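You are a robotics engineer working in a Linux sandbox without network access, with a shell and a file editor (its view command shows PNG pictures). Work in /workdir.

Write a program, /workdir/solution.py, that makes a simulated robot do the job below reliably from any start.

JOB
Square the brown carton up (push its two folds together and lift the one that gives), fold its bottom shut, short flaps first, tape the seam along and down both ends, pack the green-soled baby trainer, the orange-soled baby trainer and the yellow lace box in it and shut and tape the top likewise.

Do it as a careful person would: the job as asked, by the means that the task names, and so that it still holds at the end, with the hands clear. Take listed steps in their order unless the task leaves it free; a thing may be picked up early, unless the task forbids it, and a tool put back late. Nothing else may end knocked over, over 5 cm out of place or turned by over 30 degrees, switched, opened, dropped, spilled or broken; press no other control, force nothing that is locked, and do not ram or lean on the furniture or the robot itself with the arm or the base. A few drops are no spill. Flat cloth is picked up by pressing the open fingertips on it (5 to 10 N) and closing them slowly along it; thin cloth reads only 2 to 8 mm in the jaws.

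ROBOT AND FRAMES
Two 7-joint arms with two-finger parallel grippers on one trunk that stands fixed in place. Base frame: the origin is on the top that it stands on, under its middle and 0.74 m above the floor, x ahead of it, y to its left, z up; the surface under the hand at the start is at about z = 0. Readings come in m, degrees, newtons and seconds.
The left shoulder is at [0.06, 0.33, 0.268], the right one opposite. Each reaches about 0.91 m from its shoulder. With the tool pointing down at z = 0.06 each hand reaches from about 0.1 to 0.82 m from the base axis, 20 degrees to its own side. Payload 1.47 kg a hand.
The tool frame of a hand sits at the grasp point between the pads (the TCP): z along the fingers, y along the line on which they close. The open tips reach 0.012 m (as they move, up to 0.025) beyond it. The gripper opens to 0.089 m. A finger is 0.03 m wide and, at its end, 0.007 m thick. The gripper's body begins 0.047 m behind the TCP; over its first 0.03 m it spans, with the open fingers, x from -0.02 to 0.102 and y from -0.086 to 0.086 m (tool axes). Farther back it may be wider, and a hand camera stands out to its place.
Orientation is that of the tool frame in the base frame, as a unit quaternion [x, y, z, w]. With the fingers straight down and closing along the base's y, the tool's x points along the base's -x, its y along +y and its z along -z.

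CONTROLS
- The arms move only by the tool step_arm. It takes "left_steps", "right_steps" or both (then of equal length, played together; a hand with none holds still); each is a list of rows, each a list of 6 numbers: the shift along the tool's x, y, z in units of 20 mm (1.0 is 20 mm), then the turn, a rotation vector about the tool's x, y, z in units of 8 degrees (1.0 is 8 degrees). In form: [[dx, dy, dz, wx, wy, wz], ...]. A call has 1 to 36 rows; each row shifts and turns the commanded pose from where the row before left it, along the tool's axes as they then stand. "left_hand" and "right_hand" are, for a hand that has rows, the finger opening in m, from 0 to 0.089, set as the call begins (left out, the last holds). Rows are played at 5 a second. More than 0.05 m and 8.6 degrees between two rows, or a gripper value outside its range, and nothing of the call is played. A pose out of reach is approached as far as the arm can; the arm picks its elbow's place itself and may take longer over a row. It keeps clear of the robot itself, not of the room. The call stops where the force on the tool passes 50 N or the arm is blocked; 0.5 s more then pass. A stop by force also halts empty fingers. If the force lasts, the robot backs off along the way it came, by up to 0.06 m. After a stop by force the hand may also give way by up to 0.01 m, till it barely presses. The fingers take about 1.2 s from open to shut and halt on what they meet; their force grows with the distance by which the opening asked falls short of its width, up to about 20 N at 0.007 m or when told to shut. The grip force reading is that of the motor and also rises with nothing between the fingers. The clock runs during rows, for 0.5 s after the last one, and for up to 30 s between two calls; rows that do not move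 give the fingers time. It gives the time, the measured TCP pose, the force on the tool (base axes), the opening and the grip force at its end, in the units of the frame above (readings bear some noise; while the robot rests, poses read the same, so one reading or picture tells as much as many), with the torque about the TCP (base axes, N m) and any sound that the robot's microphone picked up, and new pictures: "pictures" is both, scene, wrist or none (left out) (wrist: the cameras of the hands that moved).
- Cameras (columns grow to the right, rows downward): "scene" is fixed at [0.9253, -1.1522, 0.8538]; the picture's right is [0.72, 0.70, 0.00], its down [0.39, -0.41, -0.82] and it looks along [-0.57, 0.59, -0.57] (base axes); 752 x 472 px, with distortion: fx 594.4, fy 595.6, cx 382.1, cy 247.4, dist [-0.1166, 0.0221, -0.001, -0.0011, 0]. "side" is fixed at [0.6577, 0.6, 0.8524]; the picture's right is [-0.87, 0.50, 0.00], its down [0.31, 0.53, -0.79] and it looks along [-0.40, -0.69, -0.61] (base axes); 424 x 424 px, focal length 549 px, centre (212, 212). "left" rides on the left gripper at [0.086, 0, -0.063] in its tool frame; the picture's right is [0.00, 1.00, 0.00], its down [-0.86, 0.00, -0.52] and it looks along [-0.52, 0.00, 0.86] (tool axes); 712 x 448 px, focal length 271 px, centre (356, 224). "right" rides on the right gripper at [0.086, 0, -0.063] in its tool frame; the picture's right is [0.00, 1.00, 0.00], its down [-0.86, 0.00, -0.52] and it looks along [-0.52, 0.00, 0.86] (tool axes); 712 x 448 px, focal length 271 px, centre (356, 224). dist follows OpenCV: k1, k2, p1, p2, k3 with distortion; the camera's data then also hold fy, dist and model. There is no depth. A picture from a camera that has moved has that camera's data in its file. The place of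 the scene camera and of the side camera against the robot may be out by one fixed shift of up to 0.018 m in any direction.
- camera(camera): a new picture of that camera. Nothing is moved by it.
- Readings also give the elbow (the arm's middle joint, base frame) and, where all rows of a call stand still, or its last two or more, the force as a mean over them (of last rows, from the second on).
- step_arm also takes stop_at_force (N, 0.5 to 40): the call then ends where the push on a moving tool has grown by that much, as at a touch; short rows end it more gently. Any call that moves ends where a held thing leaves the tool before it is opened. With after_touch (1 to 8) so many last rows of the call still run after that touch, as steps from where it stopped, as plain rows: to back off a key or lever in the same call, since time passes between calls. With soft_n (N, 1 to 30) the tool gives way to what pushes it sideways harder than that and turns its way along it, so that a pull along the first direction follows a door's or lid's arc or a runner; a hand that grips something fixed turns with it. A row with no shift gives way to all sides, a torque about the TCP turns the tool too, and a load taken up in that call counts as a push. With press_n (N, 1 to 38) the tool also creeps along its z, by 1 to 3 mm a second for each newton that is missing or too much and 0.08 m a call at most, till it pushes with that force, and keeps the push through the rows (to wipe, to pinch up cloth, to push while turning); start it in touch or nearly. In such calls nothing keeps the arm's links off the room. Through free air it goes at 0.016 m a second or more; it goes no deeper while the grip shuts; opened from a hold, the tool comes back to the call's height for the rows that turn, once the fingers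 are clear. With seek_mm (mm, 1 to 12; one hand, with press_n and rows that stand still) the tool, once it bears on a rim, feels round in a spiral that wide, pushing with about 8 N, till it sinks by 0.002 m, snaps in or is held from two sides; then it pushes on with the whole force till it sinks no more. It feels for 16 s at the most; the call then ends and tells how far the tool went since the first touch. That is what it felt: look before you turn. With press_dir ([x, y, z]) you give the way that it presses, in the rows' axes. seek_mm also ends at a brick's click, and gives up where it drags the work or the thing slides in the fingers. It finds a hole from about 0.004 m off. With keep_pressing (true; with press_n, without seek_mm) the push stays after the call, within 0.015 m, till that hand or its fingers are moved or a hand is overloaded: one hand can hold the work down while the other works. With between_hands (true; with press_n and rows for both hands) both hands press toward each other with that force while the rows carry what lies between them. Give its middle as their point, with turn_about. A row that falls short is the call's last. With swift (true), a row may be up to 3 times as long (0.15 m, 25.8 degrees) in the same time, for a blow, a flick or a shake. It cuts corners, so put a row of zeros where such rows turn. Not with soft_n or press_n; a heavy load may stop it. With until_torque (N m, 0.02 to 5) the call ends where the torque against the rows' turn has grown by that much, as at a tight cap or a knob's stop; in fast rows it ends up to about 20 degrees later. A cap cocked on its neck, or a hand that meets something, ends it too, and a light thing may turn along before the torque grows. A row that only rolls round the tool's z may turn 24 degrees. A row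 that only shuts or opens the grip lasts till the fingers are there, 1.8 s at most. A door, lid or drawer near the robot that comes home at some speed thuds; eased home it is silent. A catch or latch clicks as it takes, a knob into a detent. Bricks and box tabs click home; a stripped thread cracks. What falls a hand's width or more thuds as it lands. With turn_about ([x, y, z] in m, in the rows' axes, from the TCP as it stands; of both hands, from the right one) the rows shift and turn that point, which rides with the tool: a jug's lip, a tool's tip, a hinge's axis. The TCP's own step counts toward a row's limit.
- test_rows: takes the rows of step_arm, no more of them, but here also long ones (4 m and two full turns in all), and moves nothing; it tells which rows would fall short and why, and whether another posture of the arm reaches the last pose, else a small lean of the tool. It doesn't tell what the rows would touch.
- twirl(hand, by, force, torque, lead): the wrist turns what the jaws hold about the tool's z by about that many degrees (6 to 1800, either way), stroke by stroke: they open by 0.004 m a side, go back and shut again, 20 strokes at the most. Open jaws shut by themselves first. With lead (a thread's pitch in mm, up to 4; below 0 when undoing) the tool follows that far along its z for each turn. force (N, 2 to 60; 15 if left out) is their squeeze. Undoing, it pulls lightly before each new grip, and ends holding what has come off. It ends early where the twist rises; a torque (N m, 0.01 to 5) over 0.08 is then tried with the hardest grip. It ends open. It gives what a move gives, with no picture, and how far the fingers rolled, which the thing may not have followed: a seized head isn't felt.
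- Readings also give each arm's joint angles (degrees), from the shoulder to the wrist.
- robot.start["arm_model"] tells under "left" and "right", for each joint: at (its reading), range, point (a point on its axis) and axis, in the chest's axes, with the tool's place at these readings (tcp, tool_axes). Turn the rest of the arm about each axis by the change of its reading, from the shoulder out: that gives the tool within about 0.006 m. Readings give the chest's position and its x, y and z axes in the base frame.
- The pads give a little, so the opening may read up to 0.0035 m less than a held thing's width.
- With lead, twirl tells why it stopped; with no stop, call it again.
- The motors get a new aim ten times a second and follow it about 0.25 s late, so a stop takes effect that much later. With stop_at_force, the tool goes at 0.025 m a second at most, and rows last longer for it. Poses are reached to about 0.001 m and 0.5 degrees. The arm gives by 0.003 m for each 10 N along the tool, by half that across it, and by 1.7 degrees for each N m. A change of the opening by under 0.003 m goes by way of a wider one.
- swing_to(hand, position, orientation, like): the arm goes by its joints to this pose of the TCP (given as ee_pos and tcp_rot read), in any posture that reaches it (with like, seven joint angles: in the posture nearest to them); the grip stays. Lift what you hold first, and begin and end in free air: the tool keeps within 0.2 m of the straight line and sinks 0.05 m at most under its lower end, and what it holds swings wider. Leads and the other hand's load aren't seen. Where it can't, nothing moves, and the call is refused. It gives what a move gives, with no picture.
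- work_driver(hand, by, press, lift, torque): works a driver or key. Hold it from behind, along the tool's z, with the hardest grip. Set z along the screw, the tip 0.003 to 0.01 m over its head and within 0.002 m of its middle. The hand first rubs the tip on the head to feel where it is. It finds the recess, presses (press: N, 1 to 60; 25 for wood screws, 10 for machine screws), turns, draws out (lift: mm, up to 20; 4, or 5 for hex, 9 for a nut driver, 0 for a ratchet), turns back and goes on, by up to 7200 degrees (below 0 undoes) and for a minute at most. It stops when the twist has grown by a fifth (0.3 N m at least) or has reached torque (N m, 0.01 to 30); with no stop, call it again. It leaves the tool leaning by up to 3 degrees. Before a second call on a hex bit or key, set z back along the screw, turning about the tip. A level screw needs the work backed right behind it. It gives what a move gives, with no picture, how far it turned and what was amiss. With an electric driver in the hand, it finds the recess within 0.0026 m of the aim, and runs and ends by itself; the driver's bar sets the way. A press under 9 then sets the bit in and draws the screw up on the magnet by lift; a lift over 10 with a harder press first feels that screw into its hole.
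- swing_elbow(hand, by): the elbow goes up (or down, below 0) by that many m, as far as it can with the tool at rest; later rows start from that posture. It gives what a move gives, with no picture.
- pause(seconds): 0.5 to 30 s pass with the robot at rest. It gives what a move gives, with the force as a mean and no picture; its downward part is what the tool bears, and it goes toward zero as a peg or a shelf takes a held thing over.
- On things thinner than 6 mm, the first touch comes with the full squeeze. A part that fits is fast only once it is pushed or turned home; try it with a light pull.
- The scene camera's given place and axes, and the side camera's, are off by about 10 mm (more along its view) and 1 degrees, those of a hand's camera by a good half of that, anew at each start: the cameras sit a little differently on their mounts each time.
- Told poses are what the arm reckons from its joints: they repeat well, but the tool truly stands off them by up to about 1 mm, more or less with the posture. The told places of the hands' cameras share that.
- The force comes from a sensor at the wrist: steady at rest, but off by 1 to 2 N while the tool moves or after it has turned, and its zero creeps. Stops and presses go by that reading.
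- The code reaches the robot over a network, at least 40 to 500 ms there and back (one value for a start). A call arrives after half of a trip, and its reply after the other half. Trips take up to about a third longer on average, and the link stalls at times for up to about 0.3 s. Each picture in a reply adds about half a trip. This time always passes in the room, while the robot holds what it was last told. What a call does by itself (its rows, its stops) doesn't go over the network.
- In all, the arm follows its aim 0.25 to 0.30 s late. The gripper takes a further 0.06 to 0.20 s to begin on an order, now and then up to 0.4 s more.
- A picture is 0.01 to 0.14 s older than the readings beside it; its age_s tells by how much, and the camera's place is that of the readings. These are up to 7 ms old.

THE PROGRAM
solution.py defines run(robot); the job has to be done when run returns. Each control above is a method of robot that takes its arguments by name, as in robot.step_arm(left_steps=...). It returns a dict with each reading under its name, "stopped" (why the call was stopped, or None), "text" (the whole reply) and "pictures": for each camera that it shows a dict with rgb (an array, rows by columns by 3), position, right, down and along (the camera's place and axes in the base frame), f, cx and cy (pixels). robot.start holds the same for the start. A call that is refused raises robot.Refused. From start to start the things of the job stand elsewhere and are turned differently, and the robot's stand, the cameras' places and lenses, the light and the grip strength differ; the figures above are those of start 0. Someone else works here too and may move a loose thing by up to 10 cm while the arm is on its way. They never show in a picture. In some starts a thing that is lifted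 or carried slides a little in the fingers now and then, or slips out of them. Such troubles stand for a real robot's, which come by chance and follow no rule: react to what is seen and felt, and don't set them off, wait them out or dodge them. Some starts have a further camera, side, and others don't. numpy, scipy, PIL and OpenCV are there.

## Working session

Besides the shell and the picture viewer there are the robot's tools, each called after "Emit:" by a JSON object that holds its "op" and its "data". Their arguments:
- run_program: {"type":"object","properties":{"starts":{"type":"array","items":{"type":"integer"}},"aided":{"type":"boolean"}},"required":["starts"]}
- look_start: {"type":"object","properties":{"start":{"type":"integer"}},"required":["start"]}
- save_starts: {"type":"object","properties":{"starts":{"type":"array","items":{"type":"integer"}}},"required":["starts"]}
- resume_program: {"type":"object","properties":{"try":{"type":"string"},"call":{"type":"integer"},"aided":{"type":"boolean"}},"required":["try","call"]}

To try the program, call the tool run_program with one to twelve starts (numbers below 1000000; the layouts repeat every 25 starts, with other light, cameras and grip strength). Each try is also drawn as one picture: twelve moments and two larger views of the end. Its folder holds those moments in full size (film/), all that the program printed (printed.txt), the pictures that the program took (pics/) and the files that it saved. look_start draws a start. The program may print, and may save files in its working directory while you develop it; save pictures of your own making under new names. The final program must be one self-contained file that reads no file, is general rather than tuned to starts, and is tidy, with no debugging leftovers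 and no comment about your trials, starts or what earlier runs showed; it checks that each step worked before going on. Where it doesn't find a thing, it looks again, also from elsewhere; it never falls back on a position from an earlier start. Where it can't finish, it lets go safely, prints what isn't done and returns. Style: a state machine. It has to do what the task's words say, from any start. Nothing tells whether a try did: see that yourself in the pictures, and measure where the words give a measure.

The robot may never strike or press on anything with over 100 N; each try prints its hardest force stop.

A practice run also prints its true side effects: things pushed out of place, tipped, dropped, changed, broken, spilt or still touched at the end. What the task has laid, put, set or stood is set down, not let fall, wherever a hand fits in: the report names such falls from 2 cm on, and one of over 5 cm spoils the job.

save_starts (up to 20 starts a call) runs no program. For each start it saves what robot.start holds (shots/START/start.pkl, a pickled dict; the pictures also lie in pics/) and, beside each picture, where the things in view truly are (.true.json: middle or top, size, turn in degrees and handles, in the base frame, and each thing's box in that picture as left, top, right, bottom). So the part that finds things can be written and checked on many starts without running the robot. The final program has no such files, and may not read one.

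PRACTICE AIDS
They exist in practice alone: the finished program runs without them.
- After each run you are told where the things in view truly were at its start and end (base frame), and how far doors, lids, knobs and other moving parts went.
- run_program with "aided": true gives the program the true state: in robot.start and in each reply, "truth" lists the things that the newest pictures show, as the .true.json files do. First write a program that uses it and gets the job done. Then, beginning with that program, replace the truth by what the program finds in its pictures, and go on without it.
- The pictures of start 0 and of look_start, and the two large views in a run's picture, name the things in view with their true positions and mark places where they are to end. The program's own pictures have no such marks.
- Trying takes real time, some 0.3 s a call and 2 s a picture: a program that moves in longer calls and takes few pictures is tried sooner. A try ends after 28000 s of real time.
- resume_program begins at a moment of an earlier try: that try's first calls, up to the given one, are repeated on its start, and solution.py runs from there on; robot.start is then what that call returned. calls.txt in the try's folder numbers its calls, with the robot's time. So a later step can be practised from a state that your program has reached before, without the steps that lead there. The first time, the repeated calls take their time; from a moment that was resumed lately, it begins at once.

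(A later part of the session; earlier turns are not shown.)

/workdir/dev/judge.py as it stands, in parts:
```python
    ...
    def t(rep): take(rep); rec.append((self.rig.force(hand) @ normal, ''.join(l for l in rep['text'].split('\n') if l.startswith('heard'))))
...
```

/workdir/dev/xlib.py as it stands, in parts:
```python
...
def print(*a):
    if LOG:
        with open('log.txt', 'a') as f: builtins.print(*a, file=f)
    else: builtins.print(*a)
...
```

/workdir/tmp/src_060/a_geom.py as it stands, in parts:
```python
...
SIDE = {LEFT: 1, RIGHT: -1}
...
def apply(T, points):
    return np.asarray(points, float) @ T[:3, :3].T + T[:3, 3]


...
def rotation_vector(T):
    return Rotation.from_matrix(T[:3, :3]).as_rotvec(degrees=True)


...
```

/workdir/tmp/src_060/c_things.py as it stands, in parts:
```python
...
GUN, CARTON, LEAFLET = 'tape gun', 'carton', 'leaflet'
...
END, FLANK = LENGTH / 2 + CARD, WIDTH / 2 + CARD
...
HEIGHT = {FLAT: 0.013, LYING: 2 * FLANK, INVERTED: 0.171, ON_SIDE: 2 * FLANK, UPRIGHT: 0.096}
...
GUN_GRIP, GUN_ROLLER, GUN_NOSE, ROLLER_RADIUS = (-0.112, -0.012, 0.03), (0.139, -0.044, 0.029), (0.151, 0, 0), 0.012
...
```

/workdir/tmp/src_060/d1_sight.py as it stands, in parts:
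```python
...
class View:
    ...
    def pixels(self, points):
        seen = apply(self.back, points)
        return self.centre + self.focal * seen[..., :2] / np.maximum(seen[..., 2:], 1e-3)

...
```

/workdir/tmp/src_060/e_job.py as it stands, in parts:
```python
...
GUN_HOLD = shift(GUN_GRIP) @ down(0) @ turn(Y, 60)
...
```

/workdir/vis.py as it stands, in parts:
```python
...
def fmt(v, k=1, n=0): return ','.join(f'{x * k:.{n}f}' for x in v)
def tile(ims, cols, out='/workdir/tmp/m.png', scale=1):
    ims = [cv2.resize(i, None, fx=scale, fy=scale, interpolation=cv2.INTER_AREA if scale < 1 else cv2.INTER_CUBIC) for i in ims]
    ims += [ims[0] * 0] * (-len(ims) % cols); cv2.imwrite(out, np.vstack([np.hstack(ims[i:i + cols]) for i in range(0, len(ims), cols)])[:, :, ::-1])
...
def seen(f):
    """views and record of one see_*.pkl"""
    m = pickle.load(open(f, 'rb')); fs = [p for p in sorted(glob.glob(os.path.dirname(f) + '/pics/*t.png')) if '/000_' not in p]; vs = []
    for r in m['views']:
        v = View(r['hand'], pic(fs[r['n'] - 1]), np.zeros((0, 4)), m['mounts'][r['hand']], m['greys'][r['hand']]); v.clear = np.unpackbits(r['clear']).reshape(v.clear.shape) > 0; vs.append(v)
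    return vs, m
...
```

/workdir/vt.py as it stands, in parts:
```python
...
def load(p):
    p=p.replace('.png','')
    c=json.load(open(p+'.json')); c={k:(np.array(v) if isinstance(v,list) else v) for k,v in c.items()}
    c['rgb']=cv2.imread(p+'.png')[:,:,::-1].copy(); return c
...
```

```bash
cd /workdir && cat > tmp/gt.py <<'EOF'
from vis import *
for d in sorted(glob.glob('runs/'+os.environ.get('R','060')+'*')):
    o=[]
    for f in sorted(glob.glob(d+'/see_*htape.pkl')):
        m=pickle.load(open(f,'rb')); tool=m['T']@m['hold']; t=m['truth']['red tape gun']; c=np.array((-.002,.005,.029))
        e=apply(GUN_HOLD@inv(tool),t['centre'])-c; g=apply(GUN_HOLD@inv(m['hold']),c)-c
        o.append(f"{dict(take_gun='| T',hold_flaps='h',tape_first_end='f',tape_seam='s',tape_last_end='l',put_gun_back='p').get(m['state'],'x')} {fmt(e[::2],1e3)}")
    print(d[-7:],*o)
print(t)
EOF
python3 - < tmp/gt.py; R=059 python3 - < tmp/gt.py | head -10
```

```text
start10 | T 3,-5 h 3,-4 x 4,-5 | T 3,-5 h 3,-4 f 4,-4 s 4,-5 x 4,-5
start11 | T 7,-11 h 8,-10 f 8,-11 s 8,-7 p 7,-7 | T 4,-6 h 3,-6 f 3,-7 s 4,-6 p 4,-6
start13 | T 4,-8 h 6,-8 f 6,-7 s 7,-7 p 7,-7 | T 1,-6 h 1,-6 f 2,-6 s 2,-6 p 2,-6
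start19 | T 7,-4 h 12,-4 x 20,-8 | T 3,-10 h 3,-10 f 5,-11 s 5,-11 p 5,-12 | T 2,-5 h 2,-4 f 2,-5 s 3,-6 p 2,-5
_start2 | T 3,-3 h 3,-3 f 3,-3 s 4,-1 p 3,-1 | T 3,-3 h 3,-3 f 4,-3 s 4,-0 p 3,-1
start21 | T 3,-9 h 3,-8 x 6,-9
start22 | T 3,-3 h 3,-3 f 4,-3 s 4,-3 p 4,-3 | T 2,-4 h 3,-2 f 2,-2 s 3,-0 p 2,-0
_start4 | T 3,-9 h 3,-8 x 2,-10
_start6 | T 2,-3 h 2,-3 x 3,-3 | T 3,-3 h 3,-3 f 3,-3 s 4,-3 x 3,-4
_start8
{'name': 'red tape gun', 'centre': [0.29, -0.4, 0.394], 'size': [0.307, 0.125, 0.058], 'yaw': 74.0, 'tilt': 85, 'foot_top_z': [0.284, 0.503], 'handles': [[0.265, -0.491, 0.406]]}
start10
start11 | T 5,-0 | T 4,-5 h 3,-5 f 3,-5 f 3,-5 s 4,-4 l 4,-5 p 4,-5 | T 5,1 | T 5,-6 h 3,-6 f 4,-6 x 12,-13 | T 4,0 | T 4,-6 h 3,-6 f 3,-6
start12
start13 | T 1,0 | T 3,-5 h 6,-5 f 6,-6 f 6,-5 s 7,-6 l 6,-5 p 7,-5 | T 1,-0 | T 3,-6 h 3,-6 f 3,-7 f 2,-6 s 3,-5 l 3,-5
start16 | T 2,-1 | T 3,-4 h 3,-3 f 3,-2 f 2,-3 s 3,-3 l 3,-4 p 4,-5 | T 2,-1 | T 1,-3 h 2,-2 f 2,-2 f 2,-3 s 3,-3 l 2,-3 p 4,-5
_start2 | T 3,0 | T 3,-3 h 3,-3 f 3,-3 f 3,-3 s 2,-3 l 3,-4 p 3,-4
start22 | T 3,0 | T 3,-3 h 3,-3 f 3,-2 f 3,-3 s 3,-3 l 4,-4 p 3,-3 | T 2,0 | T 3,-4 x 3,-3 | T 3,0 | T 3,-3 h 4,-3 f 3,-4 f 4,-3 s 4,-3 l 4,-4 p 4,-4
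_start4
_start6
_start8 | T 2,0 | T 3,-2 h 3,-2 f 3,-2 f 3,-2 s 3,-3 l 4,-3 p 3,-3 | T 2,-0 | T 2,-2 h 2,-1 x 4,-8
```

```bash
cd /workdir && cat > tmp/gt.py <<'EOF'
from vis import *
for d in sorted(glob.glob('runs/'+os.environ.get('R','060')+'*')):
    o=[]
    for f in sorted(glob.glob(d+'/see_*htape.pkl')):
        m=pickle.load(open(f,'rb')); tool=m['T']@m['hold']; t=m['truth']['red tape gun']; c=np.array((-.002,.005,.029))
        if m['state'] not in os.environ.get('ST','take_gun hold_flaps'): continue
        e=apply(GUN_HOLD@inv(tool),t['centre'])-c; h=apply(GUN_HOLD@inv(tool),t['handles'][0])-c; D=GUN_HOLD@inv(m['hold']); s=(h[2]-e[2])/(e[0]-h[0])
        o.append(f"{m['state'][0]} x{e[0]*1e3:.0f} piv {np.degrees(s):.1f}/{rotation_vector(D)[1]:.1f} r {(e[2]-.141*s)*1e3:.0f}/{(apply(D,GUN_ROLLER)-GUN_ROLLER)[2]*1e3:.0f}")
    print(d[-7:],*o,sep=' | ')
EOF
python3 - < tmp/gt.py; for s in 11 4 2; do grep -A22 -m1 "== take_gun" runs/060_start$s/log.txt | grep -E "st r|tape|plan" | head -7; done; python3 - <<'EOF'
from vis import *
ims=[]
for s in (11,22,13):
  for f in [g for g in sorted(glob.glob(f'runs/060_start{s}/see_*carto.pkl')) if pickle.load(open(g,'rb'))['state'] in ('check_seam',)]:
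    vs,m=seen(f); C=m['places'][CARTON]; H=HEIGHT[m['stance']]; row=[]
    for v in vs:
        u,x=np.meshgrid(np.linspace(0,END+.1,214)[::-SIDE[v.hand]],np.linspace(.09,-.09,180)); uv=v.pixels(apply(C,np.stack([x,np.minimum(u,END)*SIDE[v.hand],H-np.maximum(u-END,0)],-1))).astype(np.float32)
        row.append(cv2.remap(v.rgb,uv[...,0],uv[...,1],cv2.INTER_CUBIC))
    ims.append(np.hstack(row))
tile(ims,2)
EOF
```

```text
start10 | t x3 piv 2.8/2.3 r -12/-13 | h x3 piv 2.5/2.0 r -10/-12 | t x3 piv 3.1/2.3 r -13/-11 | h x3 piv 2.7/2.7 r -11/-11
start11 | t x7 piv 3.5/3.1 r -20/-20 | h x8 piv 3.2/2.9 r -18/-20 | t x4 piv 2.9/2.2 r -13/-13 | h x3 piv 3.3/2.3 r -14/-14
start13 | t x4 piv 0.1/-0.2 r -8/-9 | h x6 piv -0.2/0.3 r -7/-8 | t x1 piv 4.0/4.5 r -15/-17 | h x1 piv 4.1/3.7 r -16/-17
start19 | t x7 piv 2.8/2.0 r -11/-11 | h x12 piv 3.2/2.8 r -12/-13 | t x3 piv 6.1/5.6 r -25/-26 | h x3 piv 6.2/6.0 r -25/-26 | t x2 piv 3.0/2.4 r -13/-13 | h x2 piv 2.9/2.5 r -11/-14
_start2 | t x3 piv 2.0/2.0 r -8/-8 | h x3 piv 2.3/2.0 r -9/-9 | t x3 piv 1.6/1.6 r -7/-7 | h x3 piv 2.3/1.8 r -8/-8
start21 | t x3 piv 5.4/5.6 r -22/-24 | h x3 piv 5.3/4.5 r -21/-24
start22 | t x3 piv 2.4/2.6 r -9/-9 | h x3 piv 2.2/1.5 r -8/-9 | t x2 piv 2.2/1.7 r -10/-8 | h x3 piv 1.7/1.0 r -7/-7
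_start4 | t x3 piv 5.4/8.3 r -22/-20 | h x3 piv 5.4/8.5 r -21/-20
_start6 | t x2 piv 1.9/2.7 r -8/-7 | h x2 piv 2.1/2.4 r -8/-7 | t x3 piv 1.9/2.1 r -8/-10 | h x3 piv 2.0/2.3 r -8/-11
_start8
  211 st r 255,-170,369 F -1,-0,0 w54 | 
    SEE tape g  137,-575 -2 s0.93 q0.94 e -3,-6,-1  
  218 st r 24,-584,30 F -1,-0,1 w54 | 
  219 st r 24,-584,30 F -1,-0,1 w22 | 
  220 st r 317,-593,351 F -1,0,-3 w22 | 
    plan hold_flaps 6.1 mut 42 | l 59,-37,11,141,24,60,-50 o/r 86,26 lim 28 | r -94,33,131,89,9,123,40 o/r 68,49 lim 18
  231 st r 274,62,517 F -0,0,-4 w22 | 
  238 st r 255,-169,369 F 1,1,0 w55 | 
    plan take_gun 3.0 mut 256 | r -69,-93,-98,164,-39,82,-85 o/r 81,21 lim 17
    see tape g  187,-510 -3 s0.96 q0.98 e -1,-7,-0  
  245 st r 75,-516,30 F 2,0,1 w55 | 
  246 st r 75,-516,30 F 2,0,1 w22 | 
  247 st r 168,-520,352 F 1,0,-3 w22 | 
    plan hold_flaps 8.3 mut 30 | l 59,-37,11,141,24,60,-50 o/r 85,25 lim 28 | r -10,-25,10,97,27,129,5 o/r 83,114 lim 49
  345 st r 255,-170,370 F 0,-1,0 w54 | 
    see tape g  152,-552 5 s0.96 q1.00 e -1,-4,-1  
  352 st r 42,-574,30 F -3,-0,1 w54 | 
  353 st r 42,-574,30 F -3,-0,2 w22 | 
  354 st r 334,-548,351 F 2,-2,-4 w22 | 
  362 st r 274,62,510 F 2,-2,-4 w22 | 
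  364 st r 271,110,386 F 1,-2,-4 w22 | 
```

View /workdir/tmp/m.png

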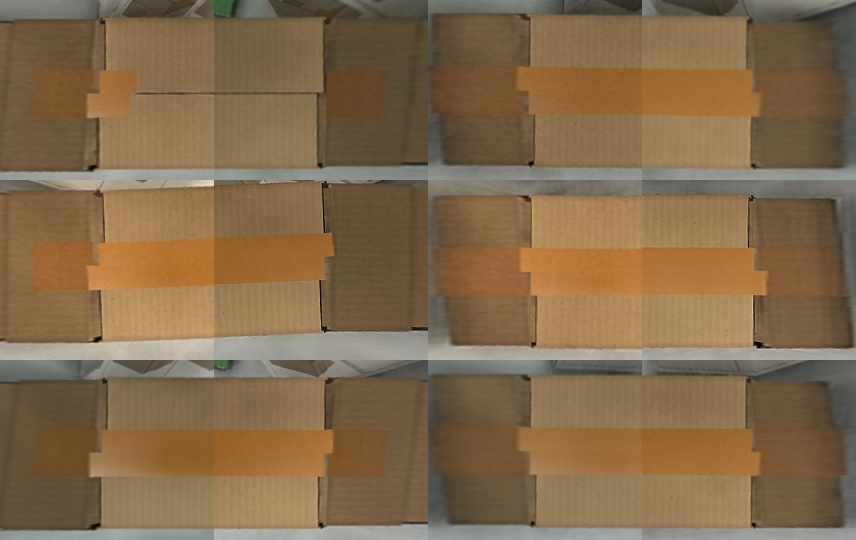

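```bash
cd /workdir && awk '/== tape_seam/{c++} c==1' runs/060_start11/log.txt | head -18 | cut -c1-100; grep -B12 -m1 "== tape_seam" runs/060_start11/log.txt | cut -c1-100; grep -E "carton inv" runs/060_start11/log.txt | sed -n 3,4p; echo; awk '/== tape_first/{c++} c==2' runs/059_start13/log.txt | sed -n 12,40p | cut -c1-100
```

```text
== tape_seam t=531 call 282
  283 st l 276,-97,204 F 0,-1,0 w89 |  stopped in row 3 (left hand): the held thing left the tool; t
  284 st l 277,-95,225 F 0,-0,-0 w89 | 
  285 st l 277,-95,224 F 1,-0,0 w0 | 
  286 st l 119,-34,218 F 1,-0,0 w0 | 
  287 st r 271,63,453 F -0,0,-4 w22 | 
  288 st r 271,64,445 F -0,0,-4 w22 | 
  289 st r 271,64,443 F -0,-0,-4 w22 | 
  290 st r 271,64,442 F -0,0,3 w22 | 
  291 st r 272,33,442 F -0,1,3 w22 | 
  292 st r 275,-7,442 F -1,1,4 w22 | 
  293 st r 277,-48,442 F -0,1,4 w22 | 
  294 st r 281,-90,440 F -0,1,3 w22 |  heard: snap
  295 st r 284,-131,438 F -1,1,3 w22 | 
  296 st r 286,-172,435 F -1,0,2 w22 | 
  297 st r 289,-213,430 F -0,-1,3 w22 | 
  298 st r 288,-212,444 F -1,0,-4 w22 | 
    roll inv seam 7 skew -1.6: -0.2 -0.2 6.7 7.2 7.8 7.4 6.9S 6.7 5.9 6.6 -0.4
  273 st r 272,83,422 F -1,6,-4 w22 |  heard: rip
  274 st r 271,108,420 F -0,0,-4 w22 | 
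    roll inv first 6.2 skew -1.6: -0.1 2.2 4.4 5.1 5.8 5.8* 5.4 6.0* -0.1
    held q0.94 pivot 3.8 roller 4,0,-20 e 3,1,-1 w22.1
  276 st r 268,97,452 F -1,0,-4 w22 | 
  277 st r 268,89,452 F 0,0,-4 w22 | 
  278 st r 268,90,445 F 1,-0,-4 w22 | 
  279 st r 268,90,442 F 0,0,-4 w22 | 
  280 st r 268,90,442 F 0,1,3 w22 |  heard: rip
  281 st r 271,65,442 F 4,4,2 w22 |  heard: rip
  282 st r 270,64,454 F 2,0,-5 w22 | 
    roll inv first 7 skew -1.6: 0.5 -0.5 6.6* 5.6* -0.8
== tape_seam t=531 call 282
    see carton inverted 272,-33 3 s0.87 q0.79 e 2,-1,0 -2,0,-2,0,0 
    see carton inverted 271,-32 4 s0.93 q0.80 e 3,-1,0 -3,-0,3,0,20 

    held tape  rolled 3,2,-7 w22.1
  544 st r 282,102,372 F 0,0,-4 w22 | 
  545 st r 283,94,372 F 0,-0,-4 w22 | 
  546 st r 282,94,365 F 0,0,-4 w22 | 
  547 st r 283,94,363 F 0,0,-4 w22 | 
  548 st r 282,94,363 F 0,1,2 w22 | 
  549 st r 283,94,362 F 0,1,3 w22 | 
  550 st r 284,68,363 F 0,1,5 w22 | 
  551 st r 283,68,375 F 0,0,-4 w22 | 
    held tape  rolled 2,1,-6 w22.1
== tape_seam t=1100 call 552
  553 st l 288,-90,136 F -2,-1,-0 w88 |  stopped in row 3 (left hand): the held thing left the tool;
  554 st l 287,-88,149 F -1,-0,-1 w88 | 
  555 st l 287,-88,149 F -1,-0,-1 w0 | 
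  556 st l 163,-96,223 F -0,0,-1 w0 | 
  557 st r 283,67,371 F 0,0,-2 w22 | 
  558 st r 283,67,364 F 0,0,-1 w22 | 
  559 st r 284,67,363 F 0,0,2 w22 | 
  560 st r 284,67,363 F 0,0,4 w22 | 
  561 st r 284,68,363 F 0,0,6 w22 | 
  562 st r 285,37,363 F -0,1,7 w22 | 
  563 st r 286,-3,364 F 0,1,4 w22 | 
  564 st r 287,-44,363 F -0,1,5 w22 | 
  565 st r 288,-85,361 F 0,1,4 w22 | 
  566 st r 289,-126,358 F 1,1,3 w22 | 
  567 st r 291,-167,354 F 1,0,4 w22 | 
  568 st r 292,-206,350 F 1,1,4 w22 | 
  569 st r 291,-207,364 F 1,0,-2 w22 | 
    held tape  rolled 3,1,-5 w22.1
```

```bash
cd /workdir && ls && wc -l src/*.py dev/*.py
```

```text
__pycache__
cp
dev
ed.py
fake.py
harvest.py
last
lay.py
lg
mk
mont.py
off.py
par
pics
res
runs
shots
snd
solution.py
src
start0
tmp
vis.py
vt.py
zoom.py
   118 src/a_geom.py
   472 src/b_arm.py
   121 src/c_things.py
   215 src/d1_sight.py
   148 src/d2_eyes.py
   790 src/e_job.py
    50 dev/cheat.py
    18 dev/e1.py
    18 dev/e10.py
     5 dev/e11.py
    16 dev/e12.py
    15 dev/e13.py
    20 dev/e14.py
    15 dev/e15.py
    12 dev/e16.py
    15 dev/e17.py
     4 dev/e18.py
     5 dev/e19.py
    14 dev/e2.py
    25 dev/e3.py
    24 dev/e4.py
    24 dev/e5.py
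    19 dev/e6.py
    17 dev/e7.py
    18 dev/e8.py
    16 dev/e9.py
    75 dev/hook.py
    70 dev/judge.py
     1 dev/mem.py
    15 dev/s1.py
     1 dev/t.py
   408 dev/xlib.py
  2784 total
```

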